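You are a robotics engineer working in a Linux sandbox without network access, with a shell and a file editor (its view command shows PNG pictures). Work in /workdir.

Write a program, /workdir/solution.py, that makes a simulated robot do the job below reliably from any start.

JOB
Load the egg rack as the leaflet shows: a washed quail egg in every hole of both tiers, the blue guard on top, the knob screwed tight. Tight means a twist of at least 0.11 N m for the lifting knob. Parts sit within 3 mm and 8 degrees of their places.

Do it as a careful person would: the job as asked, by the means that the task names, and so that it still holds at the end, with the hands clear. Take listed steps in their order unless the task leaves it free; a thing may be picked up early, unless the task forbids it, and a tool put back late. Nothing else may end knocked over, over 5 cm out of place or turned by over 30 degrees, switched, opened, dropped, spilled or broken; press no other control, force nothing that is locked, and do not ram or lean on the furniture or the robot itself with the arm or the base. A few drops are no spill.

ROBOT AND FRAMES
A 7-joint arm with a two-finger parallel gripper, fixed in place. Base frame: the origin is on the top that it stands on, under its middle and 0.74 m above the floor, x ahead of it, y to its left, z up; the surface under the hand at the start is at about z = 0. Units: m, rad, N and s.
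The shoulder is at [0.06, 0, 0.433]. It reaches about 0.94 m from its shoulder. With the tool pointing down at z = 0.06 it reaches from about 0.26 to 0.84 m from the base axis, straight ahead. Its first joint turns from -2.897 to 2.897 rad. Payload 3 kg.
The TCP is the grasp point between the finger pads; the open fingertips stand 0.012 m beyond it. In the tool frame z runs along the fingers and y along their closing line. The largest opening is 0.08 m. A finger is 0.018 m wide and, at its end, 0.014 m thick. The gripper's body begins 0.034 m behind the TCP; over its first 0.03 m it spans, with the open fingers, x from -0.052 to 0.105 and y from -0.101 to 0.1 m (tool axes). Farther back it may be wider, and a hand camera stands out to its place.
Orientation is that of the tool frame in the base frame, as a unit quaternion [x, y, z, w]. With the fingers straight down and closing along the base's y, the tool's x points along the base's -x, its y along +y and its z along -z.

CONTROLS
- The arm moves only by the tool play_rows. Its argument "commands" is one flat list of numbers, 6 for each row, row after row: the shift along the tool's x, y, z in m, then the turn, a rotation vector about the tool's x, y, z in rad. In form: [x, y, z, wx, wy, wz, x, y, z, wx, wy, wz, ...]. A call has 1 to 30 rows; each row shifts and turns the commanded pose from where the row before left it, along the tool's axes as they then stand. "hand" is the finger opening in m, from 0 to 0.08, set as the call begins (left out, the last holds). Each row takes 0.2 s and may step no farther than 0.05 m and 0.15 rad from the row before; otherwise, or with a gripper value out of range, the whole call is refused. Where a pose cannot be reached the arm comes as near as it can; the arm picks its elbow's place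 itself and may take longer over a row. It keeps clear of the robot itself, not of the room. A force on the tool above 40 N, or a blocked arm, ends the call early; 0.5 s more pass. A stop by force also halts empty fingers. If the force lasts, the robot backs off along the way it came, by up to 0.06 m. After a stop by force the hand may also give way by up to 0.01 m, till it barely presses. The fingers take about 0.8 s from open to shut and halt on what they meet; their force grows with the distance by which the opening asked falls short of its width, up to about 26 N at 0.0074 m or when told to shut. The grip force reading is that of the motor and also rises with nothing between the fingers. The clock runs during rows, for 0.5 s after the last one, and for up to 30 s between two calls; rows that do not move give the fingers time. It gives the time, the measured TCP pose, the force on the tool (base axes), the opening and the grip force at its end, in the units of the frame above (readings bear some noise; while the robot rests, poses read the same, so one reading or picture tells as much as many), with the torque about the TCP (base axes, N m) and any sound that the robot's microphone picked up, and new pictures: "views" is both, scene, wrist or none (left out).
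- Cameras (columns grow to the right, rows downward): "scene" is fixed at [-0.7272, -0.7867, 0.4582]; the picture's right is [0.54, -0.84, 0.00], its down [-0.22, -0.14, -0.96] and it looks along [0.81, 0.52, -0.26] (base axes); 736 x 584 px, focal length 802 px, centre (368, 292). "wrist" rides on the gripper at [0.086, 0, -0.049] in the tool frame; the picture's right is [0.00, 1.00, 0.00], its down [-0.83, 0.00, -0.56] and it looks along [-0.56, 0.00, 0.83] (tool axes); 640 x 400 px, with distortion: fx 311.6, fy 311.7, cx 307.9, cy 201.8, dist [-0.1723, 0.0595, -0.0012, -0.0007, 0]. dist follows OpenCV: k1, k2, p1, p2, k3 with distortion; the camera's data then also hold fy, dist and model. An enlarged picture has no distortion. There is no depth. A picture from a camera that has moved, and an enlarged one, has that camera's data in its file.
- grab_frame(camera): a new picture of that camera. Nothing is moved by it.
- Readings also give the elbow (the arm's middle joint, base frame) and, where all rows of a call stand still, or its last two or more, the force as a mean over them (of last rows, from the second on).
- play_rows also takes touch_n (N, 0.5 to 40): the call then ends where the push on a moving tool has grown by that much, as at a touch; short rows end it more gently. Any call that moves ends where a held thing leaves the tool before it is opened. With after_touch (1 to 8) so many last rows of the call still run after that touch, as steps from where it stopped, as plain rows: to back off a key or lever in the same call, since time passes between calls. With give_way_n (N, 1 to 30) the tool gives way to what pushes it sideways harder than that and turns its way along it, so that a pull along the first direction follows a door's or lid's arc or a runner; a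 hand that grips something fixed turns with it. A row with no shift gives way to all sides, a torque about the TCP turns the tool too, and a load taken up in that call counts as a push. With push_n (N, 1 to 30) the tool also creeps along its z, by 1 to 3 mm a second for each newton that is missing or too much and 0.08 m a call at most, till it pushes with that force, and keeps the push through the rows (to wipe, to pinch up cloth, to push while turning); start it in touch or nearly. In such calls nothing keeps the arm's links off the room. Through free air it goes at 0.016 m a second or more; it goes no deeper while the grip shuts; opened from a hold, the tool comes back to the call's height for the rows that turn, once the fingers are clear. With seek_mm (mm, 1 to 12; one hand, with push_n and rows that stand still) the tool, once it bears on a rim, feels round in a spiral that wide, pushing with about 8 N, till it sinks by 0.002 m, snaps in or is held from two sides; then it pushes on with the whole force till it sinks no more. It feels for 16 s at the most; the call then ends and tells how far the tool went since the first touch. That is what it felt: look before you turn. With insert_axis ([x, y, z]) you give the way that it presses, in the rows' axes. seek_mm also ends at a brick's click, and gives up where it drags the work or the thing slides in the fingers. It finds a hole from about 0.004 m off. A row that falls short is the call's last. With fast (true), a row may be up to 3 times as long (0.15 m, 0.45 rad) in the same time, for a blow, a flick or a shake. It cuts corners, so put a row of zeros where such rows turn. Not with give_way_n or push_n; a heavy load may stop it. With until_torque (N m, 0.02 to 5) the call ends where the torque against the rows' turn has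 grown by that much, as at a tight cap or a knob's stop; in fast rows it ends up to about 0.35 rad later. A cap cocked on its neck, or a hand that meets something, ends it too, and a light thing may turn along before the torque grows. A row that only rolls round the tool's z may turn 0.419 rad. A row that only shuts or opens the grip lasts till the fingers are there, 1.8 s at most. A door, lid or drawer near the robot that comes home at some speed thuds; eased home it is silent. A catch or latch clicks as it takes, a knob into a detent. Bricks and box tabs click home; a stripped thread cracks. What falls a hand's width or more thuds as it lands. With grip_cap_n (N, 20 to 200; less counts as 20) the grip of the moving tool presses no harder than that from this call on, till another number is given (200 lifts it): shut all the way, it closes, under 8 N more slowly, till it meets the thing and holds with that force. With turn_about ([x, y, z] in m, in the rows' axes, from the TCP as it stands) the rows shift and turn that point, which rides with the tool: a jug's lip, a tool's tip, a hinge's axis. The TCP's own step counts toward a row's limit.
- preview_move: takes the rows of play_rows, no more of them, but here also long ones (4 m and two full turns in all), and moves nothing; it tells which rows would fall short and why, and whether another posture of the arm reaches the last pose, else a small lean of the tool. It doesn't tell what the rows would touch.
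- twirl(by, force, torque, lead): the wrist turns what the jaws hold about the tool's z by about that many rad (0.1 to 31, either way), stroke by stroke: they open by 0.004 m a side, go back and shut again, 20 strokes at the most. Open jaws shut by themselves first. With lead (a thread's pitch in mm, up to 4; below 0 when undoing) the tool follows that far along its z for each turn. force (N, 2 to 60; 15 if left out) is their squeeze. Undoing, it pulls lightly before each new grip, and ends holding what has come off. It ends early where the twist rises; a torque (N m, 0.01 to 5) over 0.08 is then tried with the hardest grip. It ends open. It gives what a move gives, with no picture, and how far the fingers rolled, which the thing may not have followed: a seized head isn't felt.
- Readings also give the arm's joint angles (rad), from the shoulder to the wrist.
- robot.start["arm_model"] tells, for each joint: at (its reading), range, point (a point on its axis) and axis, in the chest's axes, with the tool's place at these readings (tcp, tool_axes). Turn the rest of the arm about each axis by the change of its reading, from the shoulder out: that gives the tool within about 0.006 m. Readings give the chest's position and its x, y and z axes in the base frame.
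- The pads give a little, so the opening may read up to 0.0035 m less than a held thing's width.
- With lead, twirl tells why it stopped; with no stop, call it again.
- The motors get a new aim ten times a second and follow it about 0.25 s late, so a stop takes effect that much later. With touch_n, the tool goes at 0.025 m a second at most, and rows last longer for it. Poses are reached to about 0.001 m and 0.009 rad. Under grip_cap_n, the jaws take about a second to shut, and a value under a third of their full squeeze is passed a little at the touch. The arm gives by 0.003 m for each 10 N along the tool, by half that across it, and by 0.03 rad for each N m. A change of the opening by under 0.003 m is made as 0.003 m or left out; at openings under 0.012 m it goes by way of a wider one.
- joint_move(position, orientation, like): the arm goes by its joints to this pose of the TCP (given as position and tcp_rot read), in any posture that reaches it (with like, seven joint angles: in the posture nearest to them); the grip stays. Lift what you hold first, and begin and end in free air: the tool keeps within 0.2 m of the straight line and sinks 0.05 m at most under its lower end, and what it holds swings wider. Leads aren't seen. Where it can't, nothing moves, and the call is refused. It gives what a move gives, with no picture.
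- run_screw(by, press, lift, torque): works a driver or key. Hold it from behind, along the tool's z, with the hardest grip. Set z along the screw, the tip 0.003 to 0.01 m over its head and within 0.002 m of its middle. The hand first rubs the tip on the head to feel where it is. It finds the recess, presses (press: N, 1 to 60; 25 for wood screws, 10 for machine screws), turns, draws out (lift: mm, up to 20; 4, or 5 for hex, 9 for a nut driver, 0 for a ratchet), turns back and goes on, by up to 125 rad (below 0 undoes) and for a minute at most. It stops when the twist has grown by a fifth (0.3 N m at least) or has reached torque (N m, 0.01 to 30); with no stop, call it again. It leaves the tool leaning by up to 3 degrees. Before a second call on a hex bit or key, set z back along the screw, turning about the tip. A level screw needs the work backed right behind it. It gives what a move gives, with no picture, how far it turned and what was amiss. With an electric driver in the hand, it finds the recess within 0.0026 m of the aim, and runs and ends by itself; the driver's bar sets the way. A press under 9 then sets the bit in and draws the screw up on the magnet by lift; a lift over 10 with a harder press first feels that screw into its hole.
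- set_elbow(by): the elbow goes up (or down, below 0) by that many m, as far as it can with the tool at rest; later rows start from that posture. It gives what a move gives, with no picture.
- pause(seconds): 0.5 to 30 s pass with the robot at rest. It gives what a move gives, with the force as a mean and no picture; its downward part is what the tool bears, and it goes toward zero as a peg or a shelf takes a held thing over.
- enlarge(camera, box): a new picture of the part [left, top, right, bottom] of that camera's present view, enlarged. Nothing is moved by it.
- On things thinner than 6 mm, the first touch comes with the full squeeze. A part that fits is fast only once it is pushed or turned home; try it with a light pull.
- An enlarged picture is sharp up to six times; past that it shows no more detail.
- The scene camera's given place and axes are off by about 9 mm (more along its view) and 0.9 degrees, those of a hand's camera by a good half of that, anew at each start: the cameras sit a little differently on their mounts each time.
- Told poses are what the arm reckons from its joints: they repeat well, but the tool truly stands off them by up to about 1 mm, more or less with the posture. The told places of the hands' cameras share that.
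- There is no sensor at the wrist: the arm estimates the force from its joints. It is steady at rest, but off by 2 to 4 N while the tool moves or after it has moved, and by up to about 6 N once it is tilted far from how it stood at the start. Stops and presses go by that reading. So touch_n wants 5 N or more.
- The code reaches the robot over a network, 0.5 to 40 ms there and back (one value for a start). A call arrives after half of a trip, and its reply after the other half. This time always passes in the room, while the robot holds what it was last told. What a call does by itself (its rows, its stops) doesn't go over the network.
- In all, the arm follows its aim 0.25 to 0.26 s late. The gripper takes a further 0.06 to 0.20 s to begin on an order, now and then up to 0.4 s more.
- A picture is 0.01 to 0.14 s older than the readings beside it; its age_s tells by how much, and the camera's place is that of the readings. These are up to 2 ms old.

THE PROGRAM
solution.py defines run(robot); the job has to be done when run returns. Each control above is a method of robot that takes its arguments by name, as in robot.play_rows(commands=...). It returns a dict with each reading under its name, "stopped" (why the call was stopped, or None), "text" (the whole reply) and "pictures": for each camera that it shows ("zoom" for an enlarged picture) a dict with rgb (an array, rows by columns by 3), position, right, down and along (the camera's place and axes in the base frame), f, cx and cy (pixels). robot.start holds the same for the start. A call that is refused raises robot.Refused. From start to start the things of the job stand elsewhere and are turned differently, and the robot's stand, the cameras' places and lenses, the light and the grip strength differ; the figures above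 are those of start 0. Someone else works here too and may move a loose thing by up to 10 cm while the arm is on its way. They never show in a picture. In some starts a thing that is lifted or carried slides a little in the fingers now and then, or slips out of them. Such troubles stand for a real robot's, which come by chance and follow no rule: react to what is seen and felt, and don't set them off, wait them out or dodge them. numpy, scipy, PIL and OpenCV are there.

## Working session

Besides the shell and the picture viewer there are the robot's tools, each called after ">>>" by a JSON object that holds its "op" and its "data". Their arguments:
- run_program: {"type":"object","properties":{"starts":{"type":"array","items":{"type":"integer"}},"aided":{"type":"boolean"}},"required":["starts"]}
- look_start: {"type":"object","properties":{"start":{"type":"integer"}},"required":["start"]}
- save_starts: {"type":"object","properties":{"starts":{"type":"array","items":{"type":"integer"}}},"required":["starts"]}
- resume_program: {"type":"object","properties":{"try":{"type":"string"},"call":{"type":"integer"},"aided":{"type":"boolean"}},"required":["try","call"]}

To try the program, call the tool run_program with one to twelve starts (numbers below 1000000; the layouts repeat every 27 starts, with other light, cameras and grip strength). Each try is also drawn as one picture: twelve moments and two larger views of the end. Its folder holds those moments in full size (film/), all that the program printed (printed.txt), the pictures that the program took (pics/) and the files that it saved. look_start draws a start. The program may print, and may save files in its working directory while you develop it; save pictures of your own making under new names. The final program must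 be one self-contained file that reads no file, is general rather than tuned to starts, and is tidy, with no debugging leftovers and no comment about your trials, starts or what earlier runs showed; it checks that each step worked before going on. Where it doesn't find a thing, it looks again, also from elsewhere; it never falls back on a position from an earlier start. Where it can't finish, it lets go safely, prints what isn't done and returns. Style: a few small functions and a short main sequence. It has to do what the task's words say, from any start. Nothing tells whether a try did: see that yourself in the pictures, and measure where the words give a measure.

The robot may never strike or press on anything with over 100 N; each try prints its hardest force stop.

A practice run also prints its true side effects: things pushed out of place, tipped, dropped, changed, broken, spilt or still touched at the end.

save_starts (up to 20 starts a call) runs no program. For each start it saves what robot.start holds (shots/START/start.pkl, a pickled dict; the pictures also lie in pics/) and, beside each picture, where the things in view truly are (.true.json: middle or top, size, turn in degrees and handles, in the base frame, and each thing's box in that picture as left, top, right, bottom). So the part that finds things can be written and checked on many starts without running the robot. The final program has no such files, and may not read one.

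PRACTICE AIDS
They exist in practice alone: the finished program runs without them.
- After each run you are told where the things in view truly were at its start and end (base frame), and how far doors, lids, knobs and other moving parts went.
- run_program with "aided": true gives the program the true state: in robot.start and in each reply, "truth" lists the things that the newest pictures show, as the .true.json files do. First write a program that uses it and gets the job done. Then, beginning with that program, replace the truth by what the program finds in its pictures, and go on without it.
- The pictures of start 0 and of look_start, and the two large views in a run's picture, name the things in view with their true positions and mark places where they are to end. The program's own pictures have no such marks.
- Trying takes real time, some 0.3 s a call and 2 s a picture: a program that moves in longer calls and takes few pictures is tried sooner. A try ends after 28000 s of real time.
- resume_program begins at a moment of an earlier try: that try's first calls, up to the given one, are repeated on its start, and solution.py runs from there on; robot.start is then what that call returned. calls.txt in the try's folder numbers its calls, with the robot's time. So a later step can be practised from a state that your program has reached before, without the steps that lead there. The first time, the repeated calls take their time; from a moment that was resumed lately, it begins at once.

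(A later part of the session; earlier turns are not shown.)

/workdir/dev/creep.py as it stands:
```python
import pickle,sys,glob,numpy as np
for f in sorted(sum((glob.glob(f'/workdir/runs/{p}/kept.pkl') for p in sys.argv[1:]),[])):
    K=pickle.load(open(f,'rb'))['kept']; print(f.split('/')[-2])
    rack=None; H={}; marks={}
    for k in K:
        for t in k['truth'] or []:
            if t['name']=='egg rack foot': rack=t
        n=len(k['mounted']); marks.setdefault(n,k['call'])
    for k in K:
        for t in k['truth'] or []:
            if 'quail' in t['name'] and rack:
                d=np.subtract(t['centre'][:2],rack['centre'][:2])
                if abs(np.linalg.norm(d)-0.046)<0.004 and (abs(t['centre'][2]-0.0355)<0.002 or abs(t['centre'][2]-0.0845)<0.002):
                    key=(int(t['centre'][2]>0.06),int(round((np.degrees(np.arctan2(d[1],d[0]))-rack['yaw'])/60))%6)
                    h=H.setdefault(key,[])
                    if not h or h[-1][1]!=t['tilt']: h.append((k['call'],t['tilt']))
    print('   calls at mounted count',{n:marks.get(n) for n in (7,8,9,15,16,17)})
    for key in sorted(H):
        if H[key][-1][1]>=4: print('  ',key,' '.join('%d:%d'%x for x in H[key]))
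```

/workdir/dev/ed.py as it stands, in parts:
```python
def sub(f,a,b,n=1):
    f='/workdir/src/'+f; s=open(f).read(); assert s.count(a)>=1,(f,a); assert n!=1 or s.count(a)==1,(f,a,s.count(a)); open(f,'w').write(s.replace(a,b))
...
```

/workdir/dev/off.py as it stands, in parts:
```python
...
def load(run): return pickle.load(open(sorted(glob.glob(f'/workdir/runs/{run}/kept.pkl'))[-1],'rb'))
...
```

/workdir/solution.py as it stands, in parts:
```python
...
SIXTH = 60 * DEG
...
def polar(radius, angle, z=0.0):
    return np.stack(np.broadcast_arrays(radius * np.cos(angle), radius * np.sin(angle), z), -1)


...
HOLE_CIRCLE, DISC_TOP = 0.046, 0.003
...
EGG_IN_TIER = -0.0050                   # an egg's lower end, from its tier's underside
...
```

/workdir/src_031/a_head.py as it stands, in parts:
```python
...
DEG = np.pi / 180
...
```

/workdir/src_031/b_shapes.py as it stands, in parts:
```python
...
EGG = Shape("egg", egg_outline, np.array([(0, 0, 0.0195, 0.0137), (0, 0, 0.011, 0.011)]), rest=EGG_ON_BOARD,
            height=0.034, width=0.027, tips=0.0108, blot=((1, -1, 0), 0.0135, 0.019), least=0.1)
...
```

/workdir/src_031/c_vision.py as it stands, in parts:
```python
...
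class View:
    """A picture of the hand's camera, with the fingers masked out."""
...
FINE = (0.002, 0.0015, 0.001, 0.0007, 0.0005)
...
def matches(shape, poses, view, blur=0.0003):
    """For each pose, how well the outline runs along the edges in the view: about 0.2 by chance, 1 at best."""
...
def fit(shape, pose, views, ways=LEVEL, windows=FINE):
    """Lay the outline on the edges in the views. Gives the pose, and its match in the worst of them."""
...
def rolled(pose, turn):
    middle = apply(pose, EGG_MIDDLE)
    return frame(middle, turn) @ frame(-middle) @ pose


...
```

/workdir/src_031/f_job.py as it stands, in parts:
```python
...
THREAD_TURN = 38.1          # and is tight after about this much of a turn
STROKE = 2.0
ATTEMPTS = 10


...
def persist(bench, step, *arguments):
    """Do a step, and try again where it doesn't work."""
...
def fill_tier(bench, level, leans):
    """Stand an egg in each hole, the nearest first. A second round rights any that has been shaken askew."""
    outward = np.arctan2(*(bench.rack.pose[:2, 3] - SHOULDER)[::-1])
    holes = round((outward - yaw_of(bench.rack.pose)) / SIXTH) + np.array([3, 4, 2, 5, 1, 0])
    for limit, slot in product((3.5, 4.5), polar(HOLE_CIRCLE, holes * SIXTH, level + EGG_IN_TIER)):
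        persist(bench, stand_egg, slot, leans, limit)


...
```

```bash
cd /workdir && python3 - <<'E'
exec(open('/workdir/dev/ed.py').read())
sub('f_job.py','''    """Stand an egg in each hole, the nearest first. A second round rights any that has been shaken askew."""''','''    """Stand an egg in each hole, the nearest first. Further rounds right any that has been shaken askew."""''')
sub('f_job.py','''    for limit, slot in product((3.5, 4.5), polar(HOLE_CIRCLE, holes * SIXTH, level + EGG_IN_TIER)):
        persist(bench, stand_egg, slot, leans, limit)
''','''    for limit in EGG_TILTS:
        before = list(bench.mounted)
        for slot in polar(HOLE_CIRCLE, holes * SIXTH, level + EGG_IN_TIER):
            persist(bench, stand_egg, slot, leans, limit)
        if bench.mounted == before:
            return
''')
sub('f_job.py','''STROKE = 2.0
''','''STROKE = 2.0
EGG_TILTS = (2.8, 3.5, 4.5, 5.5)        # degrees allowed, round by round; the screwing may double an egg's tilt
''')
E
cat dev/truth_tail.py | head -30; ./build.sh; python3 dev/lint.py; python3 dev/mock.py 021_start29 | tail -5; cat dev/truth_tail.py >> solution.py
```

```text
def truth_line(bench):
    try:
        t = bench.robot.grab_frame(camera='scene')['truth'] + bench.robot.grab_frame(camera='wrist')['truth']
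        y = {x['name']: x for x in t}
        a = y['egg rack foot']; b = y.get('lifting knob', dict(centre=[0, 0, 0], yaw=a['yaw']))
        return 'rack %s %s knob %s rel %.0f eggs %s' % (a['centre'][:2], a['yaw'], b['centre'][2], (b['yaw'] - a['yaw']) % 360, max(x['tilt'] for x in t if 'quail' in x['name']))
    except Exception as e: return 'no truth ' + repr(e)

real_stroke = stroke
def stroke(bench, start, angle, **k):
    if bench.turned == 0: log('  TRUTH', truth_line(bench))
    out = real_stroke(bench, start, angle, **k)
    if bench.turned > 37: log('  TRUTH', truth_line(bench))
    return out
1769 solution.py
dbg 504     log('  speckles', scores.max(), pose) #DBG
dbg 515     log('  far', match, len(views), pose) #DBG
dbg 533     log('  ways up', *[f[1] for f in fits]) #DBG
dbg 597         log('  search', shape.name, float(best[at]), found[-1]) #DBG
dbg 618             log('  calib view', match) #DBG
dbg 641     log('calib first', np.sqrt(np.mean(first.fun ** 2)), np.sqrt(np.mean(first.fun[:-7] ** 2))) #DBG
long 648 173
dbg 648     log('calib rms', np.sqrt(np.mean(first.fun[:-7] ** 2)), len(sightings), len(pads), np.sqrt(np.mean(misses(x)[:-7] ** 2)), x[:3] * 1000, x[3:6] / DEG, x[6:13] / DEG) #DBG
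dbg 719         self.force = np.array(reply["wrist_force"]) #DBG
dbg 913                 log('  route', turn, len(way + other)) if turn > 20 else 0 #DBG
dbg 991         keep(view, picture, self) #DBG
dbg 1072             log('scenery', thing.shape.name, thing.pose) #DBG
dbg 1073             mark(views, thing) #DBG
dbg 1094         for thing in found: #DBG
dbg 1095             log('stock', thing.shape.name, thing.pose) #DBG
dbg 1096             mark(views, thing) #DBG
dbg 1116         log('post', rack.pose, match) #DBG
dbg 1117         mark(views, rack) #DBG
dbg 1145         log('sight', shape.name, pose, 'match', match, 'moved', apart(pose, thing.pose) * 1000) #DBG
dbg 1146         mark([view], Thing(shape, pose)) #DBG
dbg 1171         log('  fits', near[1], far[1]) #DBG
dbg 1172         change = inv(view.tool) @ pose @ inv(self.held.pose) #DBG
long 1173 196
dbg 1173         log('held', shape.name, 'shift', (pose[:3, 3] - guess[:3, 3]) * 1000, 'turn', Rotation.from_matrix(change[:3, :3]).as_rotvec() / DEG, 'match', match, 'width', self.arm.opening * 1000) #DBG
dbg 1174         mark([view], Thing(shape, pose)) #DBG
dbg 1188             log('on post', shape.name, pose, match, 'off', apart(pose, self.rack.pose) * 1000) #DBG
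dbg 1189             mark(views, Thing(shape, pose)) #DBG
dbg 1213             log('placed', part.shape.name, (pose - thing.pose)[:3, 3] * 1000, match) #DBG
dbg 1214             mark([view], Thing(part.shape, pose)) #DBG
long 1330 134
dbg 1330                 more = (min(placing), part.pose, 'yaw', turns[k] / DEG, 'lean', lean / DEG, postures[k], 'offset', offset * 1000) #DBG
dbg 1331     log('grasp', shape.name, *([best[0], *more] if len(best) > 1 else ['none'])) #DBG
long 1346 129
dbg 1346     log('rescue', part.shape.name, costs[k], part.pose @ grasps[k], overturn(part.shape, inv(grasps[k])) / DEG, postures[k]) #DBG
dbg 1363     log('  raised', raised_for(part, grasp) * 1000) if raised_for(part, grasp) else 0 #DBG
dbg 1370     log('  at grasp', (arm.pose[:3, 3] - way[2][:3, 3]) * 1000, arm.force) #DBG
dbg 1374     log('  gripped', arm.opening * 1000, arm.force) #DBG
dbg 1391     log('place', costs[k], postures[k]) #DBG
dbg 1425         log('  lowered', shape.name, (arm.pose[:3, 3] - seat[:3, 3]) * 1000, arm.force) #DBG
dbg 1430     bench.picture() #DBG
dbg 1451     log('  stroke', bench.turned, arm.force, (arm.pose - start)[:3, 3] * 1000, arm.joints) #DBG
dbg 1470     log('  followed', wrapped(yaw - yaw_of(bench.rack.pose), SIXTH) / DEG, bench.turned) #DBG
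long 1479 142
dbg 1479     log('screw', costs[k], postures[k], np.linalg.svd(joint_rates(*bench.arm.forward(postures[k][None])), compute_uv=False)[:, -1] * 100) #DBG
dbg 1553     log('set down', ways[k][3] @ grip, (arm.pose - ways[k][3])[:3, 3] * 1000, arm.force) #DBG
dbg 1588     log('room', rack.pose, shift * 1000, costs.min(), postures[costs.argmin()]) #DBG
dbg 1597         log('  gripped', arm.opening * 1000, arm.force) #DBG
dbg 1661     bench.picture() #DBG
dbg 1677             log('TROUBLE', str(trouble)) #DBG
dbg 1735 def log(*a):
long 1739 170
long 1740 156
dbg 1741                      held=bench.held and (bench.held.shape.name, bench.held.pose.copy()), truth=STATE.get('truth')))
dbg 1753                 log('REFUSED', name, str(e)); raise
dbg 1754             if reply.get('truth'): STATE['truth'] = reply['truth']
long 1755 392
dbg 1755             extra = [l for l in reply['text'].split('\n') if l.split(':')[0] not in ('time', 'position', 'tcp_rot', 'wrist_force', 'ft_torque', 'grip_width', 'gripper_force', 'joint angles', 'elbow', 'chest position', 'chest axes', "joints allow a turn about the tool's z of", 'taken', 'every row is in reach', 'mean force') and name not in ('enlarge', 'pause') and not l.startswith('truth')]
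long 1756 238
dbg 1756             if reply['stopped'] or extra: log('NOTE', name, str(extra or reply['stopped']).replace('the force on the tool changed by as much as was asked', 'touch').split('; the commanded')[0], np.array(reply.get('position', [0])) * 1000)
long 1757 171
dbg 1757             if name == 'joint_move' and abs(np.array(reply['joint angles']) - k['like']).max() > 0.25: log('POSTURE', np.array(k['like']), np.array(reply['joint angles']))
dbg 1765         log(traceback.format_exc()); print(traceback.format_exc()[-120:])
dbg 1767     open('log.txt', 'w').write('\n'.join(LINES) + '\n')
dbg 1768     pickle.dump(dict(kept=KEPT, start={k: v for k, v in robot.start.items()}), open('kept.pkl', 'wb'))
unused local pads_outline eye 246
unused local outline_scores score 563
    room (321.5 129.5 0.0 y0.0 t0.0) [34.47 6.08 0.00] 0.20 [0.72 0.52 -0.05 2.34 -0.27 1.05 -0.14]
The rack is loaded and its knob is tight.
021_start29 calls 685 26s t0.8/45 e1.4/10 e1.4/20 e1.0/10 e0.9/10 e0.9/10 e1.5/10 s2.1/15 t0.5/45 e1.9/10 e1.9/20 e1.5/20 e1.5/10 e1.3/10 e2.4/20 g1.1/0 k0.8/0
```

```bash
cd /workdir && sed -i 's/# degrees allowed, round by round; the screwing may double an egg.s tilt/# degrees allowed, round by round, with a margin for later shaking/' src/f_job.py && grep -n EGG_TILTS src/f_job.py && ./build.sh && cat dev/truth_tail.py >> solution.py && cp -r src src_032; df -h /workdir | tail -1
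```

```text
7:EGG_TILTS = (2.8, 3.5, 4.5, 5.5)        # degrees allowed, round by round, with a margin for later shaking
463:    for limit in EGG_TILTS:
1769 solution.py
/dev/vda        252G   14G   68G  17% /
```

>>> {"op": "run_program", "data": {"starts": [224,300,301,302,303,304,305,306,307,308], "aided": true}}

```text
start 224: the program ran to its end; ended at 1110 s after 868 calls; force stops 0; side effects: none; picture: runs/067_start224/film.png
truly, at the start (base frame, m): egg rack foot middle [0.327, -0.157, 0.067], turned 135.0 degrees; egg tier middle [0.131, -0.214, 0.027], turned -141.0 degrees; washed quail egg middle [0.458, 0.152, 0.03], turned -136.0 degrees; washed quail egg middle [0.421, 0.116, 0.03], turned -46.0 degrees; washed quail egg middle [0.383, 0.08, 0.03], turned 44.0 degrees; washed quail egg middle [0.345, 0.044, 0.03], turned 134.0 degrees; washed quail egg middle [0.494, 0.115, 0.03], turned -136.0 degrees; washed quail egg middle [0.457, 0.079, 0.03], turned -46.0 degrees; egg tier middle [0.007, -0.315, 0.027], turned -141.0 degrees; washed quail egg middle [0.419, 0.043, 0.03], turned 44.0 degrees; washed quail egg middle [0.382, 0.007, 0.03], turned 134.0 degrees; washed quail egg middle [0.53, 0.078, 0.03], turned -136.0 degrees; washed quail egg middle [0.493, 0.041, 0.03], turned -46.0 degrees; washed quail egg middle [0.455, 0.006, 0.03], turned 44.0 degrees; washed quail egg middle [0.418, -0.031, 0.03], turned 134.0 degrees; orange spacer middle [0.116, -0.414, 0.018], turned 19.0 degrees
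truly, at the end (base frame, m): egg rack foot middle [0.328, -0.156, 0.067], turned 134.0 degrees; egg tier middle [0.328, -0.157, 0.089], turned -46.0 degrees; washed quail egg middle [0.34, -0.112, 0.035], turned -98.0 degrees; washed quail egg middle [0.284, -0.168, 0.085], turned 20.0 degrees; washed quail egg middle [0.296, -0.124, 0.036], turned 135.0 degrees; egg tier middle [0.329, -0.157, 0.041], turned -44.0 degrees; washed quail egg middle [0.373, -0.144, 0.036], turned 14.0 degrees; washed quail egg middle [0.297, -0.124, 0.084], turned -48.0 degrees; washed quail egg middle [0.316, -0.201, 0.084], turned -148.0 degrees; washed quail egg middle [0.341, -0.112, 0.085], turned 62.0 degrees; washed quail egg middle [0.373, -0.145, 0.084], turned 84.0 degrees; washed quail egg middle [0.36, -0.19, 0.084], turned 170.0 degrees; blue egg guard middle [0.328, -0.157, 0.114], turned -105.0 degrees; lifting knob middle [0.328, -0.156, 0.137], turned 107.0 degrees; egg rack leaflet middle [0.553, -0.274, 0.133], turned -137.0 degrees
The rack is loaded and its knob is tight.
mounted 17 real 731 s, cpu 94 s

start 300: the program ran to its end; ended at 954 s after 711 calls; force stops 0; side effects: none; picture: runs/067_start300/film.png
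truly, at the start (base frame, m): egg rack foot middle [0.463, 0.278, 0.067], turned -88.0 degrees; egg tier middle [0.641, 0.237, 0.027], turned 2.0 degrees; washed quail egg middle [0.165, 0.215, 0.03], turned 0.0 degrees; washed quail egg middle [0.217, 0.215, 0.03], turned 90.0 degrees; washed quail egg middle [0.269, 0.215, 0.03], turned -180.0 degrees; washed quail egg middle [0.321, 0.215, 0.03], turned -90.0 degrees; washed quail egg middle [0.165, 0.267, 0.03], turned 0.0 degrees; washed quail egg middle [0.217, 0.267, 0.03], turned 90.0 degrees; egg tier middle [0.801, 0.242, 0.027], turned 2.0 degrees; washed quail egg middle [0.268, 0.267, 0.03], turned 180.0 degrees; washed quail egg middle [0.321, 0.267, 0.03], turned -90.0 degrees; washed quail egg middle [0.164, 0.319, 0.03], turned 0.0 degrees; washed quail egg middle [0.216, 0.319, 0.03], turned 90.0 degrees; washed quail egg middle [0.268, 0.319, 0.03], turned 180.0 degrees; washed quail egg middle [0.32, 0.319, 0.03], turned -90.0 degrees; orange spacer middle [0.733, 0.377, 0.018], turned 102.0 degrees
truly, at the end (base frame, m): egg rack foot middle [0.463, 0.278, 0.067], turned -86.0 degrees; egg tier middle [0.463, 0.278, 0.041], turned 94.0 degrees; washed quail egg middle [0.5, 0.305, 0.084], turned -88.0 degrees; washed quail egg middle [0.458, 0.324, 0.084], turned 89.0 degrees; washed quail egg middle [0.505, 0.259, 0.084], turned 2.0 degrees; washed quail egg middle [0.421, 0.296, 0.084], turned 4.0 degrees; egg tier middle [0.463, 0.278, 0.089], turned 96.0 degrees; washed quail egg middle [0.466, 0.232, 0.036], turned 164.0 degrees; washed quail egg middle [0.501, 0.303, 0.035], turned -1.0 degrees; washed quail egg middle [0.504, 0.258, 0.035], turned 45.0 degrees; washed quail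 egg middle [0.468, 0.232, 0.084], turned 83.0 degrees; washed quail egg middle [0.426, 0.251, 0.084], turned -5.0 degrees; blue egg guard middle [0.463, 0.278, 0.114], turned 33.0 degrees; lifting knob middle [0.463, 0.278, 0.137], turned -107.0 degrees; green egg board middle [0.244, 0.271, 0.016], turned 0.0 degrees
The rack is loaded and its knob is tight.
mounted 17 real 645 s, cpu 80 s

start 301: the program ran to its end; ended at 1093 s after 835 calls; force stops 0; side effects: none; picture: runs/067_start301/film.png
truly, at the start (base frame, m): egg rack foot middle [0.348, -0.081, 0.067], turned -145.0 degrees; egg tier middle [0.15, -0.176, 0.027], turned -137.0 degrees; washed quail egg middle [0.489, 0.186, 0.03], turned -135.0 degrees; washed quail egg middle [0.453, 0.15, 0.03], turned -45.0 degrees; washed quail egg middle [0.416, 0.113, 0.03], turned 45.0 degrees; washed quail egg middle [0.379, 0.076, 0.03], turned 135.0 degrees; washed quail egg middle [0.526, 0.15, 0.03], turned -135.0 degrees; washed quail egg middle [0.489, 0.113, 0.03], turned -45.0 degrees; egg tier middle [0.034, -0.286, 0.027], turned -137.0 degrees; washed quail egg middle [0.453, 0.076, 0.03], turned 45.0 degrees; washed quail egg middle [0.416, 0.04, 0.03], turned 135.0 degrees; washed quail egg middle [0.563, 0.113, 0.03], turned -135.0 degrees; washed quail egg middle [0.526, 0.076, 0.03], turned -45.0 degrees; washed quail egg middle [0.489, 0.04, 0.03], turned 45.0 degrees; washed quail egg middle [0.452, 0.003, 0.03], turned 135.0 degrees; orange spacer middle [0.15, -0.338, 0.018], turned -134.0 degrees
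truly, at the end (base frame, m): egg rack foot middle [0.372, -0.089, 0.067], turned -144.0 degrees; egg tier middle [0.372, -0.089, 0.089], turned -83.0 degrees; washed quail egg middle [0.334, -0.117, 0.084], turned -180.0 degrees; washed quail egg middle [0.329, -0.071, 0.035], turned 2.0 degrees; washed quail egg middle [0.329, -0.071, 0.084], turned 180.0 degrees; egg tier middle [0.371, -0.089, 0.041], turned -82.0 degrees; washed quail egg middle [0.335, -0.117, 0.035], turned -46.0 degrees; washed quail egg middle [0.377, -0.134, 0.036], turned 127.0 degrees; washed quail egg middle [0.366, -0.044, 0.084], turned -94.0 degrees; washed quail egg middle [0.409, -0.062, 0.084], turned -51.0 degrees; washed quail egg middle [0.377, -0.135, 0.084], turned 90.0 degrees; washed quail egg middle [0.414, -0.108, 0.084], turned 175.0 degrees; blue egg guard middle [0.371, -0.089, 0.114], turned -84.0 degrees; lifting knob middle [0.372, -0.089, 0.137], turned -162.0 degrees; egg rack leaflet middle [0.567, -0.311, 0.133], turned -131.0 degrees; green egg board middle [0.473, 0.091, 0.016], turned -135.0 degrees
The rack is loaded and its knob is tight.
mounted 17 real 711 s, cpu 87 s

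start 302: the program ran to its end; ended at 1013 s after 774 calls; force stops 0; side effects: none; picture: runs/067_start302/film.png
truly, at the start (base frame, m): egg rack foot middle [0.338, -0.142, 0.067], turned -146.0 degrees; egg tier middle [0.141, -0.216, 0.027], turned -141.0 degrees; washed quail egg middle [0.454, 0.151, 0.03], turned -135.0 degrees; washed quail egg middle [0.417, 0.114, 0.03], turned -45.0 degrees; washed quail egg middle [0.381, 0.078, 0.03], turned 45.0 degrees; washed quail egg middle [0.344, 0.041, 0.03], turned 135.0 degrees; washed quail egg middle [0.491, 0.114, 0.03], turned -135.0 degrees; washed quail egg middle [0.454, 0.078, 0.03], turned -45.0 degrees; egg tier middle [0.017, -0.317, 0.027], turned -141.0 degrees; washed quail egg middle [0.417, 0.041, 0.03], turned 45.0 degrees; washed quail egg middle [0.38, 0.004, 0.03], turned 135.0 degrees; washed quail egg middle [0.527, 0.078, 0.03], turned -135.0 degrees; washed quail egg middle [0.491, 0.041, 0.03], turned -45.0 degrees; washed quail egg middle [0.454, 0.004, 0.03], turned 45.0 degrees; washed quail egg middle [0.417, -0.033, 0.03], turned 135.0 degrees; orange spacer middle [0.126, -0.406, 0.018], turned -138.0 degrees
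truly, at the end (base frame, m): egg rack foot middle [0.34, -0.142, 0.067], turned -150.0 degrees; egg tier middle [0.34, -0.142, 0.089], turned -90.0 degrees; washed quail egg middle [0.379, -0.118, 0.036], turned -167.0 degrees; washed quail egg middle [0.3, -0.119, 0.084], turned 128.0 degrees; washed quail egg middle [0.3, -0.165, 0.085], turned 20.0 degrees; egg tier middle [0.34, -0.142, 0.041], turned -149.0 degrees; washed quail egg middle [0.299, -0.12, 0.036], turned -116.0 degrees; washed quail egg middle [0.339, -0.096, 0.036], turned -164.0 degrees; washed quail egg middle [0.34, -0.096, 0.084], turned -57.0 degrees; washed quail egg middle [0.34, -0.188, 0.084], turned -52.0 degrees; washed quail egg middle [0.38, -0.119, 0.084], turned 38.0 degrees; washed quail egg middle [0.38, -0.165, 0.084], turned 37.0 degrees; blue egg guard middle [0.34, -0.142, 0.114], turned -91.0 degrees; lifting knob middle [0.34, -0.142, 0.137], turned 47.0 degrees; egg rack leaflet middle [0.456, -0.392, 0.133], turned -136.0 degrees; green egg board middle [0.438, 0.056, 0.016], turned -135.0 degrees
The rack is loaded and its knob is tight.
mounted 17 real 669 s, cpu 85 s

start 303: the program ran to its end; ended at 1029 s after 792 calls; force stops 0; side effects: none; picture: runs/067_start303/film.png
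truly, at the start (base frame, m): egg rack foot middle [0.382, 0.089, 0.067], turned 91.0 degrees; egg tier middle [0.253, -0.092, 0.027], turned -89.0 degrees; washed quail egg middle [0.214, 0.378, 0.03], turned -90.0 degrees; washed quail egg middle [0.214, 0.326, 0.03], turned 0.0 degrees; washed quail egg middle [0.214, 0.274, 0.03], turned 90.0 degrees; washed quail egg middle [0.214, 0.222, 0.03], turned 180.0 degrees; washed quail egg middle [0.266, 0.378, 0.03], turned -90.0 degrees; washed quail egg middle [0.266, 0.326, 0.03], turned 0.0 degrees; egg tier middle [0.255, -0.252, 0.027], turned -89.0 degrees; washed quail egg middle [0.266, 0.274, 0.03], turned 90.0 degrees; washed quail egg middle [0.266, 0.222, 0.03], turned 180.0 degrees; washed quail egg middle [0.318, 0.378, 0.03], turned -90.0 degrees; washed quail egg middle [0.318, 0.326, 0.03], turned 0.0 degrees; washed quail egg middle [0.318, 0.274, 0.03], turned 90.0 degrees; washed quail egg middle [0.318, 0.222, 0.03], turned 180.0 degrees; orange spacer middle [0.375, -0.193, 0.018], turned -1.0 degrees
truly, at the end (base frame, m): egg rack foot middle [0.382, 0.089, 0.067], turned 92.0 degrees; egg tier middle [0.382, 0.089, 0.089], turned 30.0 degrees; washed quail egg middle [0.385, 0.043, 0.035], turned 164.0 degrees; washed quail egg middle [0.341, 0.109, 0.036], turned 66.0 degrees; washed quail egg middle [0.342, 0.066, 0.084], turned 162.0 degrees; washed quail egg middle [0.422, 0.112, 0.084], turned 72.0 degrees; washed quail egg middle [0.344, 0.064, 0.036], turned 123.0 degrees; washed quail egg middle [0.423, 0.068, 0.035], turned -20.0 degrees; egg tier middle [0.382, 0.089, 0.041], turned 33.0 degrees; washed quail egg middle [0.382, 0.043, 0.084], turned 156.0 degrees; washed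 quail egg middle [0.343, 0.112, 0.085], turned 101.0 degrees; washed quail egg middle [0.422, 0.066, 0.084], turned 109.0 degrees; washed quail egg middle [0.382, 0.135, 0.084], turned 61.0 degrees; blue egg guard middle [0.382, 0.089, 0.114], turned -28.0 degrees; lifting knob middle [0.382, 0.089, 0.137], turned -89.0 degrees; egg rack leaflet middle [0.616, 0.135, 0.133], turned -80.0 degrees
The rack is loaded and its knob is tight.
mounted 17 real 688 s, cpu 84 s

start 304: the program ran to its end; ended at 1004 s after 728 calls; force stops 0; side effects: none; picture: runs/067_start304/film.png
truly, at the start (base frame, m): egg rack foot middle [0.347, 0.12, 0.067], turned -80.0 degrees; egg tier middle [0.254, -0.071, 0.027], turned -92.0 degrees; washed quail egg middle [0.214, 0.428, 0.03], turned -90.0 degrees; washed quail egg middle [0.214, 0.376, 0.03], turned 0.0 degrees; washed quail egg middle [0.214, 0.324, 0.03], turned 90.0 degrees; washed quail egg middle [0.214, 0.272, 0.03], turned 180.0 degrees; washed quail egg middle [0.266, 0.428, 0.03], turned -90.0 degrees; washed quail egg middle [0.266, 0.376, 0.03], turned 0.0 degrees; egg tier middle [0.247, -0.23, 0.027], turned -92.0 degrees; washed quail egg middle [0.266, 0.324, 0.03], turned 90.0 degrees; washed quail egg middle [0.266, 0.272, 0.03], turned 180.0 degrees; washed quail egg middle [0.318, 0.428, 0.03], turned -90.0 degrees; washed quail egg middle [0.318, 0.376, 0.03], turned 0.0 degrees; washed quail egg middle [0.318, 0.324, 0.03], turned 90.0 degrees; washed quail egg middle [0.318, 0.272, 0.03], turned 180.0 degrees; orange spacer middle [0.41, -0.281, 0.018], turned 116.0 degrees
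truly, at the end (base frame, m): egg rack foot middle [0.346, 0.12, 0.067], turned -81.0 degrees; egg tier middle [0.346, 0.12, 0.089], turned -22.0 degrees; washed quail egg middle [0.303, 0.137, 0.035], turned 72.0 degrees; washed quail egg middle [0.382, 0.148, 0.036], turned 64.0 degrees; washed quail egg middle [0.382, 0.148, 0.084], turned 14.0 degrees; washed quail egg middle [0.31, 0.091, 0.035], turned 34.0 degrees; egg tier middle [0.346, 0.12, 0.041], turned 38.0 degrees; washed quail egg middle [0.34, 0.165, 0.036], turned 100.0 degrees; washed quail egg middle [0.352, 0.074, 0.085], turned 166.0 degrees; washed quail egg middle [0.31, 0.092, 0.084], turned 17.0 degrees; washed quail egg middle [0.389, 0.102, 0.085], turned -14.0 degrees; washed quail egg middle [0.34, 0.165, 0.084], turned 111.0 degrees; washed quail egg middle [0.303, 0.137, 0.084], turned -118.0 degrees; blue egg guard middle [0.346, 0.12, 0.114], turned -22.0 degrees; lifting knob middle [0.346, 0.12, 0.137], turned -78.0 degrees; egg rack leaflet middle [0.589, 0.14, 0.133], turned -90.0 degrees
The rack is loaded and its knob is tight.
mounted 17 real 680 s, cpu 81 s

start 305: the program ran to its end; ended at 1018 s after 770 calls; force stops 0; side effects: none; picture: runs/067_start305/film.png
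truly, at the start (base frame, m): egg rack foot middle [0.327, -0.157, 0.067], turned 135.0 degrees; egg tier middle [0.131, -0.214, 0.027], turned -141.0 degrees; washed quail egg middle [0.458, 0.152, 0.03], turned -136.0 degrees; washed quail egg middle [0.421, 0.116, 0.03], turned -46.0 degrees; washed quail egg middle [0.383, 0.08, 0.03], turned 44.0 degrees; washed quail egg middle [0.345, 0.044, 0.03], turned 134.0 degrees; washed quail egg middle [0.494, 0.115, 0.03], turned -136.0 degrees; washed quail egg middle [0.457, 0.079, 0.03], turned -46.0 degrees; egg tier middle [0.007, -0.315, 0.027], turned -141.0 degrees; washed quail egg middle [0.419, 0.043, 0.03], turned 44.0 degrees; washed quail egg middle [0.382, 0.007, 0.03], turned 134.0 degrees; washed quail egg middle [0.53, 0.078, 0.03], turned -136.0 degrees; washed quail egg middle [0.493, 0.041, 0.03], turned -46.0 degrees; washed quail egg middle [0.455, 0.006, 0.03], turned 44.0 degrees; washed quail egg middle [0.418, -0.031, 0.03], turned 134.0 degrees; orange spacer middle [0.116, -0.414, 0.018], turned 19.0 degrees
truly, at the end (base frame, m): egg rack foot middle [0.327, -0.156, 0.067], turned 136.0 degrees; egg tier middle [0.327, -0.156, 0.089], turned -43.0 degrees; washed quail egg middle [0.338, -0.112, 0.035], turned -139.0 degrees; washed quail egg middle [0.294, -0.125, 0.036], turned -132.0 degrees; washed quail egg middle [0.317, -0.201, 0.085], turned 65.0 degrees; washed quail egg middle [0.283, -0.17, 0.036], turned 118.0 degrees; washed quail egg middle [0.371, -0.143, 0.036], turned -76.0 degrees; egg tier middle [0.327, -0.157, 0.041], turned -43.0 degrees; washed quail egg middle [0.338, -0.112, 0.084], turned 168.0 degrees; washed quail egg middle [0.294, -0.125, 0.085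], turned 165.0 degrees; washed quail egg middle [0.372, -0.143, 0.084], turned -2.0 degrees; washed quail egg middle [0.361, -0.188, 0.085], turned 104.0 degrees; washed quail egg middle [0.284, -0.17, 0.085], turned 13.0 degrees; blue egg guard middle [0.327, -0.156, 0.114], turned -164.0 degrees; lifting knob middle [0.327, -0.156, 0.137], turned 101.0 degrees; egg rack leaflet middle [0.553, -0.274, 0.133], turned -137.0 degrees
The rack is loaded and its knob is tight.
mounted 17 real 674 s, cpu 86 s

start 306: the program ran to its end; ended at 1015 s after 766 calls; force stops 0; side effects: none; picture: runs/067_start306/film.png
truly, at the start (base frame, m): egg rack foot middle [0.376, -0.063, 0.067], turned -135.0 degrees; egg tier middle [0.213, -0.148, 0.027], turned -138.0 degrees; washed quail egg middle [0.527, 0.225, 0.03], turned -136.0 degrees; washed quail egg middle [0.49, 0.189, 0.03], turned -46.0 degrees; washed quail egg middle [0.453, 0.153, 0.03], turned 44.0 degrees; washed quail egg middle [0.416, 0.117, 0.03], turned 134.0 degrees; washed quail egg middle [0.564, 0.188, 0.03], turned -136.0 degrees; washed quail egg middle [0.526, 0.152, 0.03], turned -46.0 degrees; egg tier middle [0.094, -0.255, 0.027], turned -138.0 degrees; washed quail egg middle [0.489, 0.116, 0.03], turned 44.0 degrees; washed quail egg middle [0.452, 0.08, 0.03], turned 134.0 degrees; washed quail egg middle [0.6, 0.151, 0.03], turned -136.0 degrees; washed quail egg middle [0.563, 0.115, 0.03], turned -46.0 degrees; washed quail egg middle [0.526, 0.079, 0.03], turned 44.0 degrees; washed quail egg middle [0.488, 0.042, 0.03], turned 134.0 degrees; orange spacer middle [0.233, -0.306, 0.018], turned -82.0 degrees
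truly, at the end (base frame, m): egg rack foot middle [0.375, -0.063, 0.067], turned -136.0 degrees; egg tier middle [0.375, -0.063, 0.089], turned -138.0 degrees; washed quail egg middle [0.332, -0.049, 0.085], turned -27.0 degrees; washed quail egg middle [0.34, -0.093, 0.036], turned 35.0 degrees; egg tier middle [0.375, -0.064, 0.041], turned -79.0 degrees; washed quail egg middle [0.341, -0.094, 0.084], turned -18.0 degrees; washed quail egg middle [0.332, -0.049, 0.035], turned -128.0 degrees; washed quail egg middle [0.409, -0.032, 0.084], turned -106.0 degrees; washed quail egg middle [0.419, -0.077, 0.084], turned -5.0 degrees; washed quail egg middle [0.365, -0.018, 0.084], turned 128.0 degrees; washed quail egg middle [0.385, -0.108, 0.084], turned 122.0 degrees; blue egg guard middle [0.375, -0.064, 0.114], turned -76.0 degrees; lifting knob middle [0.375, -0.063, 0.137], turned -33.0 degrees; egg rack leaflet middle [0.67, -0.188, 0.133], turned -131.0 degrees; green egg board middle [0.51, 0.13, 0.016], turned -136.0 degrees
The rack is loaded and its knob is tight.
mounted 17 real 692 s, cpu 82 s

start 307: the program ran to its end; ended at 959 s after 707 calls; force stops 0; side effects: none; picture: runs/067_start307/film.png
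truly, at the start (base frame, m): egg rack foot middle [0.385, 0.13, 0.067], turned 22.0 degrees; egg tier middle [0.228, -0.074, 0.027], turned -94.0 degrees; washed quail egg middle [0.214, 0.428, 0.03], turned -90.0 degrees; washed quail egg middle [0.214, 0.376, 0.03], turned 0.0 degrees; washed quail egg middle [0.214, 0.324, 0.03], turned 90.0 degrees; washed quail egg middle [0.214, 0.272, 0.03], turned 180.0 degrees; washed quail egg middle [0.266, 0.428, 0.03], turned -90.0 degrees; washed quail egg middle [0.266, 0.376, 0.03], turned 0.0 degrees; egg tier middle [0.217, -0.234, 0.027], turned -94.0 degrees; washed quail egg middle [0.266, 0.324, 0.03], turned 90.0 degrees; washed quail egg middle [0.266, 0.272, 0.03], turned 180.0 degrees; washed quail egg middle [0.318, 0.428, 0.03], turned -90.0 degrees; washed quail egg middle [0.318, 0.376, 0.03], turned 0.0 degrees; washed quail egg middle [0.318, 0.324, 0.03], turned 90.0 degrees; washed quail egg middle [0.318, 0.272, 0.03], turned 180.0 degrees; orange spacer middle [0.404, -0.219, 0.018], turned 19.0 degrees
truly, at the end (base frame, m): egg rack foot middle [0.384, 0.13, 0.067], turned 26.0 degrees; egg tier middle [0.384, 0.13, 0.089], turned 22.0 degrees; washed quail egg middle [0.379, 0.084, 0.035], turned 151.0 degrees; washed quail egg middle [0.378, 0.084, 0.084], turned 54.0 degrees; washed quail egg middle [0.342, 0.112, 0.035], turned 18.0 degrees; washed quail egg middle [0.421, 0.102, 0.035], turned -29.0 degrees; egg tier middle [0.384, 0.13, 0.041], turned 23.0 degrees; washed quail egg middle [0.342, 0.112, 0.084], turned -73.0 degrees; washed quail egg middle [0.348, 0.158, 0.085], turned -38.0 degrees; washed quail egg middle [0.42, 0.101, 0.084], turned -30.0 degrees; washed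 quail egg middle [0.39, 0.176, 0.085], turned 79.0 degrees; washed quail egg middle [0.427, 0.147, 0.084], turned 154.0 degrees; blue egg guard middle [0.384, 0.13, 0.114], turned -96.0 degrees; lifting knob middle [0.384, 0.13, 0.137], turned 53.0 degrees; egg rack leaflet middle [0.619, 0.086, 0.133], turned -86.0 degrees
The rack is loaded and its knob is tight.
mounted 17 real 632 s, cpu 79 s

start 308: the program ran to its end; ended at 1294 s after 1019 calls; force stops 0; side effects: none; picture: runs/067_start308/film.png
truly, at the start (base frame, m): egg rack foot middle [0.339, -0.141, 0.067], turned -33.0 degrees; egg tier middle [0.134, -0.2, 0.027], turned -141.0 degrees; washed quail egg middle [0.454, 0.151, 0.03], turned -135.0 degrees; washed quail egg middle [0.417, 0.114, 0.03], turned -45.0 degrees; washed quail egg middle [0.381, 0.078, 0.03], turned 45.0 degrees; washed quail egg middle [0.344, 0.041, 0.03], turned 135.0 degrees; washed quail egg middle [0.491, 0.114, 0.03], turned -135.0 degrees; washed quail egg middle [0.454, 0.078, 0.03], turned -45.0 degrees; egg tier middle [0.01, -0.301, 0.027], turned -141.0 degrees; washed quail egg middle [0.417, 0.041, 0.03], turned 45.0 degrees; washed quail egg middle [0.38, 0.004, 0.03], turned 135.0 degrees; washed quail egg middle [0.527, 0.078, 0.03], turned -135.0 degrees; washed quail egg middle [0.491, 0.041, 0.03], turned -45.0 degrees; washed quail egg middle [0.454, 0.004, 0.03], turned 45.0 degrees; washed quail egg middle [0.417, -0.033, 0.03], turned 135.0 degrees; orange spacer middle [0.125, -0.352, 0.018], turned 159.0 degrees
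truly, at the end (base frame, m): egg rack foot middle [0.339, -0.14, 0.067], turned -34.0 degrees; egg tier middle [0.339, -0.14, 0.089], turned -94.0 degrees; washed quail egg middle [0.301, -0.114, 0.084], turned 127.0 degrees; washed quail egg middle [0.298, -0.161, 0.085], turned 13.0 degrees; washed quail egg middle [0.381, -0.121, 0.036], turned -135.0 degrees; egg tier middle [0.339, -0.14, 0.041], turned -155.0 degrees; washed quail egg middle [0.343, -0.095, 0.036], turned -168.0 degrees; washed quail egg middle [0.336, -0.186, 0.084], turned 174.0 degrees; washed quail egg middle [0.38, -0.12, 0.085], turned -35.0 degrees; washed quail egg middle [0.342, -0.094, 0.085], turned 116.0 degrees; washed quail egg middle [0.377, -0.166, 0.084], turned 164.0 degrees; blue egg guard middle [0.34, -0.14, 0.114], turned -154.0 degrees; lifting knob middle [0.339, -0.14, 0.137], turned -168.0 degrees; egg rack leaflet middle [0.528, -0.327, 0.133], turned -134.0 degrees; green egg board middle [0.438, 0.057, 0.016], turned -135.0 degrees
The rack is loaded and its knob is tight.
mounted 17 real 798 s, cpu 111 s
```

```bash
cd /workdir && python3 dev/creep.py '067_*' | grep -v "calls at" | cut -c1-200; for d in runs/067_*; do echo $d $(grep -c TROUBLE $d/log.txt) $(grep TROUBLE $d/log.txt | cut -d' ' -f3- | sort | uniq -c | tr -s ' ' | tr '\n' ';') $(grep TRUTH $d/log.txt | tail -1 | sed 's/.*knob/knob/'); done
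```

```text
067_start224
   (0, 4) 251:3 279:2 794:3 846:4
   (1, 1) 440:3 467:2 769:3 819:4
   (1, 5) 492:4 520:5 593:3 846:4
067_start300
   (0, 0) 140:5 168:4 243:5
067_start301
067_start302
   (0, 4) 195:2 220:3 676:4
   (1, 0) 446:1 676:2 726:3 753:5
067_start303
067_start304
   (0, 3) 226:1 654:2 679:3 706:4
   (1, 0) 431:2 629:3 679:4
   (1, 1) 479:1 504:2 722:5
   (1, 5) 361:4 399:3 706:4
067_start305
   (0, 4) 228:1 314:2 671:3 748:4
   (1, 1) 422:3 748:4
   (1, 2) 473:1 671:2 721:3 748:4
067_start306
   (1, 0) 440:2 668:3 745:4
067_start307
067_start308
   (0, 1) 222:3 328:4 356:2 444:3 998:4
   (0, 5) 197:3 444:4
   (1, 1) 660:6 716:3 946:4
   (1, 2) 582:2 607:3 688:4 1008:5
   (1, 4) 557:1 921:2 971:3 1008:4
runs/067_start224 6 6 the egg stood askew; knob 0.137 rel 333 eggs 4
runs/067_start300 1 1 the egg stood askew; knob 0.137 rel 339 eggs 5
runs/067_start301 5 5 the egg stood askew; knob 0.137 rel 342 eggs 2
runs/067_start302 4 4 the egg stood askew; knob 0.137 rel 197 eggs 5
runs/067_start303 4 4 the egg stood askew; knob 0.137 rel 179 eggs 3
runs/067_start304 1 1 the egg stood askew; knob 0.137 rel 3 eggs 4
runs/067_start305 2 2 the egg stood askew; knob 0.137 rel 325 eggs 4
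runs/067_start306 3 3 the egg stood askew; knob 0.137 rel 103 eggs 4
runs/067_start307 1 1 the egg stood askew; knob 0.137 rel 27 eggs 3
runs/067_start308 12 3 the egg lies another way than was thought; 8 the egg stood askew; 1 the fingers missed the guard; knob 0.137 rel 226 eggs 5
```

```bash
cd /workdir && grep -n -B7 -A3 "missed the guard" runs/067_start308/log.txt | cut -c1-190; grep -B6 "lies another way" runs/067_start308/log.txt | cut -c1-170 | head -40; grep -h "room" runs/067_start301/log.txt | cut -c1-150
```

```text
443-808   speckles 0.96 (377.4 -164.6 68.0 y31.7 t2.5)
444-808 grasp guard 1.31 1.06 (218.9 -303.6 10.0 y39.1 t0.0) yaw 300.00 lean 0.00 [-1.09 0.35 0.00 2.83 0.00 -0.04 -0.73] offset 0
445-809 POSTURE [-1.09 -0.02 0.00 2.90 0.00 0.27 -0.73] [-0.81 -0.03 -0.29 2.90 -0.03 0.26 -0.71]
446-812   search guard 0.86 (218.9 -303.6 10.0 y40.0 t0.0)
447-812 sight guard (219.3 -304.1 10.0 y39.2 t0.0) match 0.90 moved 0.61 pic 151
448-815   at grasp [0.10 -0.04 0.51] [0.70 -0.70 -0.90]
449-816   gripped 0.00 [0.80 -0.80 -0.90]
450:818 TROUBLE the fingers missed the guard
451-828 on post guard (339.1 -139.7 104.7 y34.7 t0.9) 0.22 off 0.98 pic 153,154
452-837   search guard 0.81 (171.0 -283.0 10.0 y40.0 t0.0)
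453-837   search knob 0.72 (51.6 -464.4 10.0 y0.0 t0.0)
489   lowered egg [0.44 0.49 0.76] [1.10 0.90 0.60]
494 placed egg [0.58 0.16 0.00] 0.77 pic 89
494   speckles 0.94 (301.1 -114.6 68.0 y178.0 t3.6)
494 grasp egg 3.00 1.93 (301.1 -114.6 68.0 y178.0 t3.6) yaw 200.00 lean -25.00 [-2.14 0.50 0.84 2.81 -2.44 -0.10 0.79] offset 0
498 sight egg (300.2 -114.8 68.0 y178.0 t3.6) match 0.66 moved 0.93 pic 90
498   speckles 0.73 (305.8 -104.3 73.1 y-151.8 t45.5)
498 TROUBLE the egg lies another way than was thought
506 placed egg [0.14 0.45 0.00] 0.79 pic 92
506   speckles 0.92 (300.9 -114.1 68.0 y178.5 t4.0)
506 grasp egg 3.12 1.95 (300.9 -114.1 68.0 y178.5 t4.0) yaw 200.00 lean -25.00 [-2.16 0.52 0.83 2.81 -2.43 -0.11 0.74] offset 0
512 sight egg (300.8 -115.0 68.0 y178.5 t4.0) match 0.66 moved 0.84 pic 93
512   speckles 0.72 (306.7 -104.7 73.2 y-152.7 t46.1)
512 TROUBLE the egg lies another way than was thought
520 placed egg [0.13 0.01 0.00] 0.80 pic 95
520   speckles 0.92 (300.9 -114.4 68.1 y178.5 t4.5)
520 grasp egg 3.45 1.91 (300.9 -114.4 68.1 y178.5 t4.5) yaw 200.00 lean -25.00 [-2.14 0.52 0.81 2.81 -2.42 -0.12 0.74] offset 0
525 sight egg (300.9 -114.3 68.1 y178.5 t4.5) match 0.66 moved 0.12 pic 96
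525   speckles 0.74 (306.7 -106.1 72.5 y-150.0 t42.7)
525 TROUBLE the egg lies another way than was thought
 66 room (348.5 -80.7 0.0 y-24.3 t0.0) [23.49 -8.55 0.00] 0.07 [0.11 0.49 -0.07 2.40 -0.44 0.99 -0.19]
```

```bash
cd /workdir && cat src/z_debug.py | cut -c1-220 | head -20; cat dev/sheetp.py; python3 dev/sheetp.py 067_start308 89,90,93,96
```

```text
import pickle, time, traceback
KEPT, STATE, T0 = [], {}, time.time()
def fmt(x):
    if isinstance(x, np.ndarray) and x.shape == (4, 4):
        return '(%.1f %.1f %.1f y%.1f t%.1f)' % (*x[:3, 3] * 1000, yaw_of(x) / DEG, tilt_of(x) / DEG)
    if isinstance(x, np.ndarray): return '[' + ' '.join('%.2f' % v for v in x.ravel()) + ']'
    return '%.2f' % x if isinstance(x, float) else str(x)
LINES = []
def log(*a):
    LINES.append('%3d ' % STATE.get('calls', 0) + ' '.join(map(fmt, a)))
def keep(view, picture, bench):
    view.index = len(KEPT)
    KEPT.append(dict(picture=dict(picture, rgb=cv2.imencode('.png', picture['rgb'])[1]), tool=view.tool, joints=view.joints, opening=bench.arm.opening, mount=bench.mount,
                     free=cv2.imencode('.png', view.free)[1], marks=[], call=STATE.get('calls', 0), mounted=[(t.shape.name, t.pose) for t in bench.mounted],
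                     held=bench.held and (bench.held.shape.name, bench.held.pose.copy()), truth=STATE.get('truth')))
    STATE['bench'] = bench
def mark(views, thing):
    for v in views: KEPT[v.index]['marks'].append((thing.shape.name, thing.pose.copy()))
import sys, glob
from PIL import Image, ImageDraw
run, names = sys.argv[1], sys.argv[2].split(',')
cols = int(sys.argv[3]) if len(sys.argv) > 3 else 4
W, H = 400, 320
im = Image.new('RGB', (cols * W, ((len(names) + cols - 1) // cols) * H))
for k, n in enumerate(names):
    p = Image.open(glob.glob(f'/workdir/runs/{run}/pics/{int(n):03d}_*.png')[0]).convert('RGB'); p.thumbnail((W, H))
    ImageDraw.Draw(p).text((4, 4), n, fill=(255, 255, 0))
    im.paste(p, (k % cols * W, k // cols * H))
im.save('/workdir/v/a.png')Traceback (most recent call last):
  File "/workdir/dev/sheetp.py", line 8, in <module>
    p = Image.open(glob.glob(f'/workdir/runs/{run}/pics/{int(n):03d}_*.png')[0]).convert('RGB'); p.thumbnail((W, H))
                   ~~~~~~~~~~~~~~~~~~~~~~~~~~~~~~~~~~~~~~~~~~~~~~~~~~~~~~~~~^^^
IndexError: list index out of range
```

View /workdir/v/a.png

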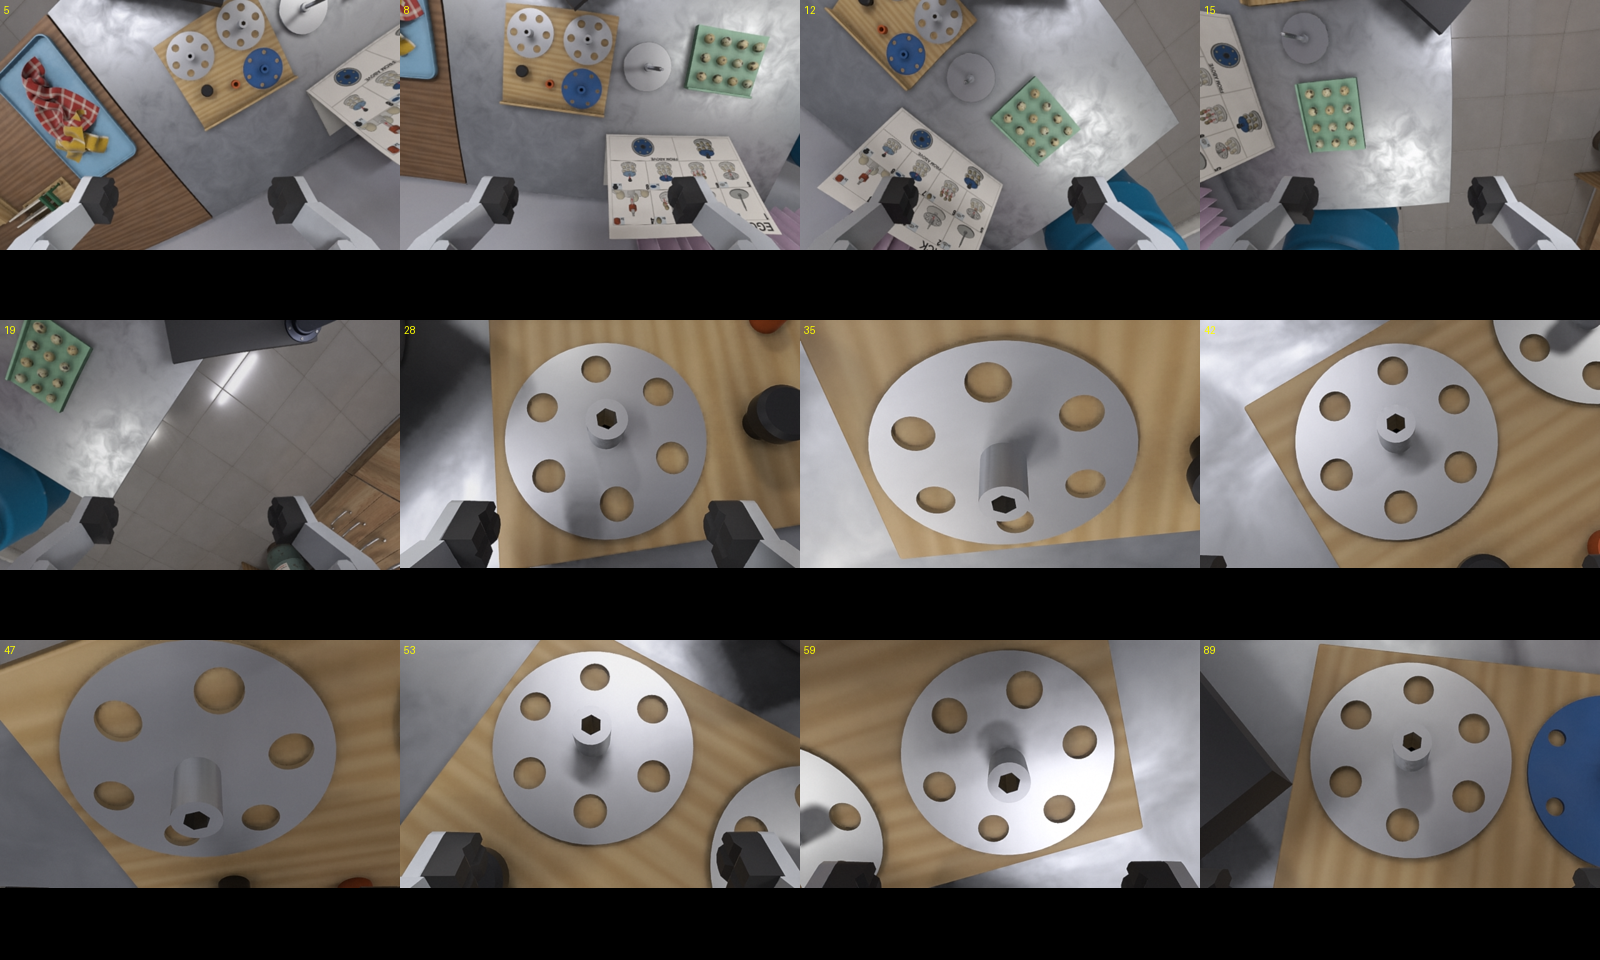

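```bash
cd /workdir && python3 dev/sheetp.py 067_start308 494,498,512,525 && cat > dev/false_speck.py <<'E'
import pickle,sys,re,types,numpy as np,cv2
src=''.join(open('/workdir/src/'+f).read() for f in ('a_head.py','b_shapes.py','c_vision.py'))
def log(*a): pass
exec(src)
K=pickle.load(open('/workdir/runs/067_start308/kept.pkl','rb'))['kept']
def view_of(k):
    p=dict(k['picture']); p['rgb']=cv2.imdecode(p['rgb'],1)
    return View(p,types.SimpleNamespace(joints=k['joints'],pose=k['tool'],opening=k['opening']),k['mount'])
for i in (90,93,96):
    v=view_of(K[i]); pose=K[i]['marks'][0][1]
    print(i,matches(EGG,[pose],v), [ (t['centre'],t['tilt']) for t in K[i]['truth'] if 'quail' in t['name'] and abs(t['centre'][0]-0.301)<0.01 and t['centre'][2]>0.06][:1])
    for yaw in range(0,360,60):
        print('   ',yaw,round(fit(EGG,rolled(pose,polar(45*DEG,yaw*DEG)),[v],windows=FINE[1:])[1],2),end='')
    print()
E
python3 dev/false_speck.py
```

```text
Traceback (most recent call last):
  File "/workdir/dev/sheetp.py", line 8, in <module>
    p = Image.open(glob.glob(f'/workdir/runs/{run}/pics/{int(n):03d}_*.png')[0]).convert('RGB'); p.thumbnail((W, H))
                   ~~~~~~~~~~~~~~~~~~~~~~~~~~~~~~~~~~~~~~~~~~~~~~~~~~~~~~~~~^^^
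IndexError: list index out of range
python3.13: can't open file '/workdir/dev/false_speck.py': [Errno 2] No such file or directory
```

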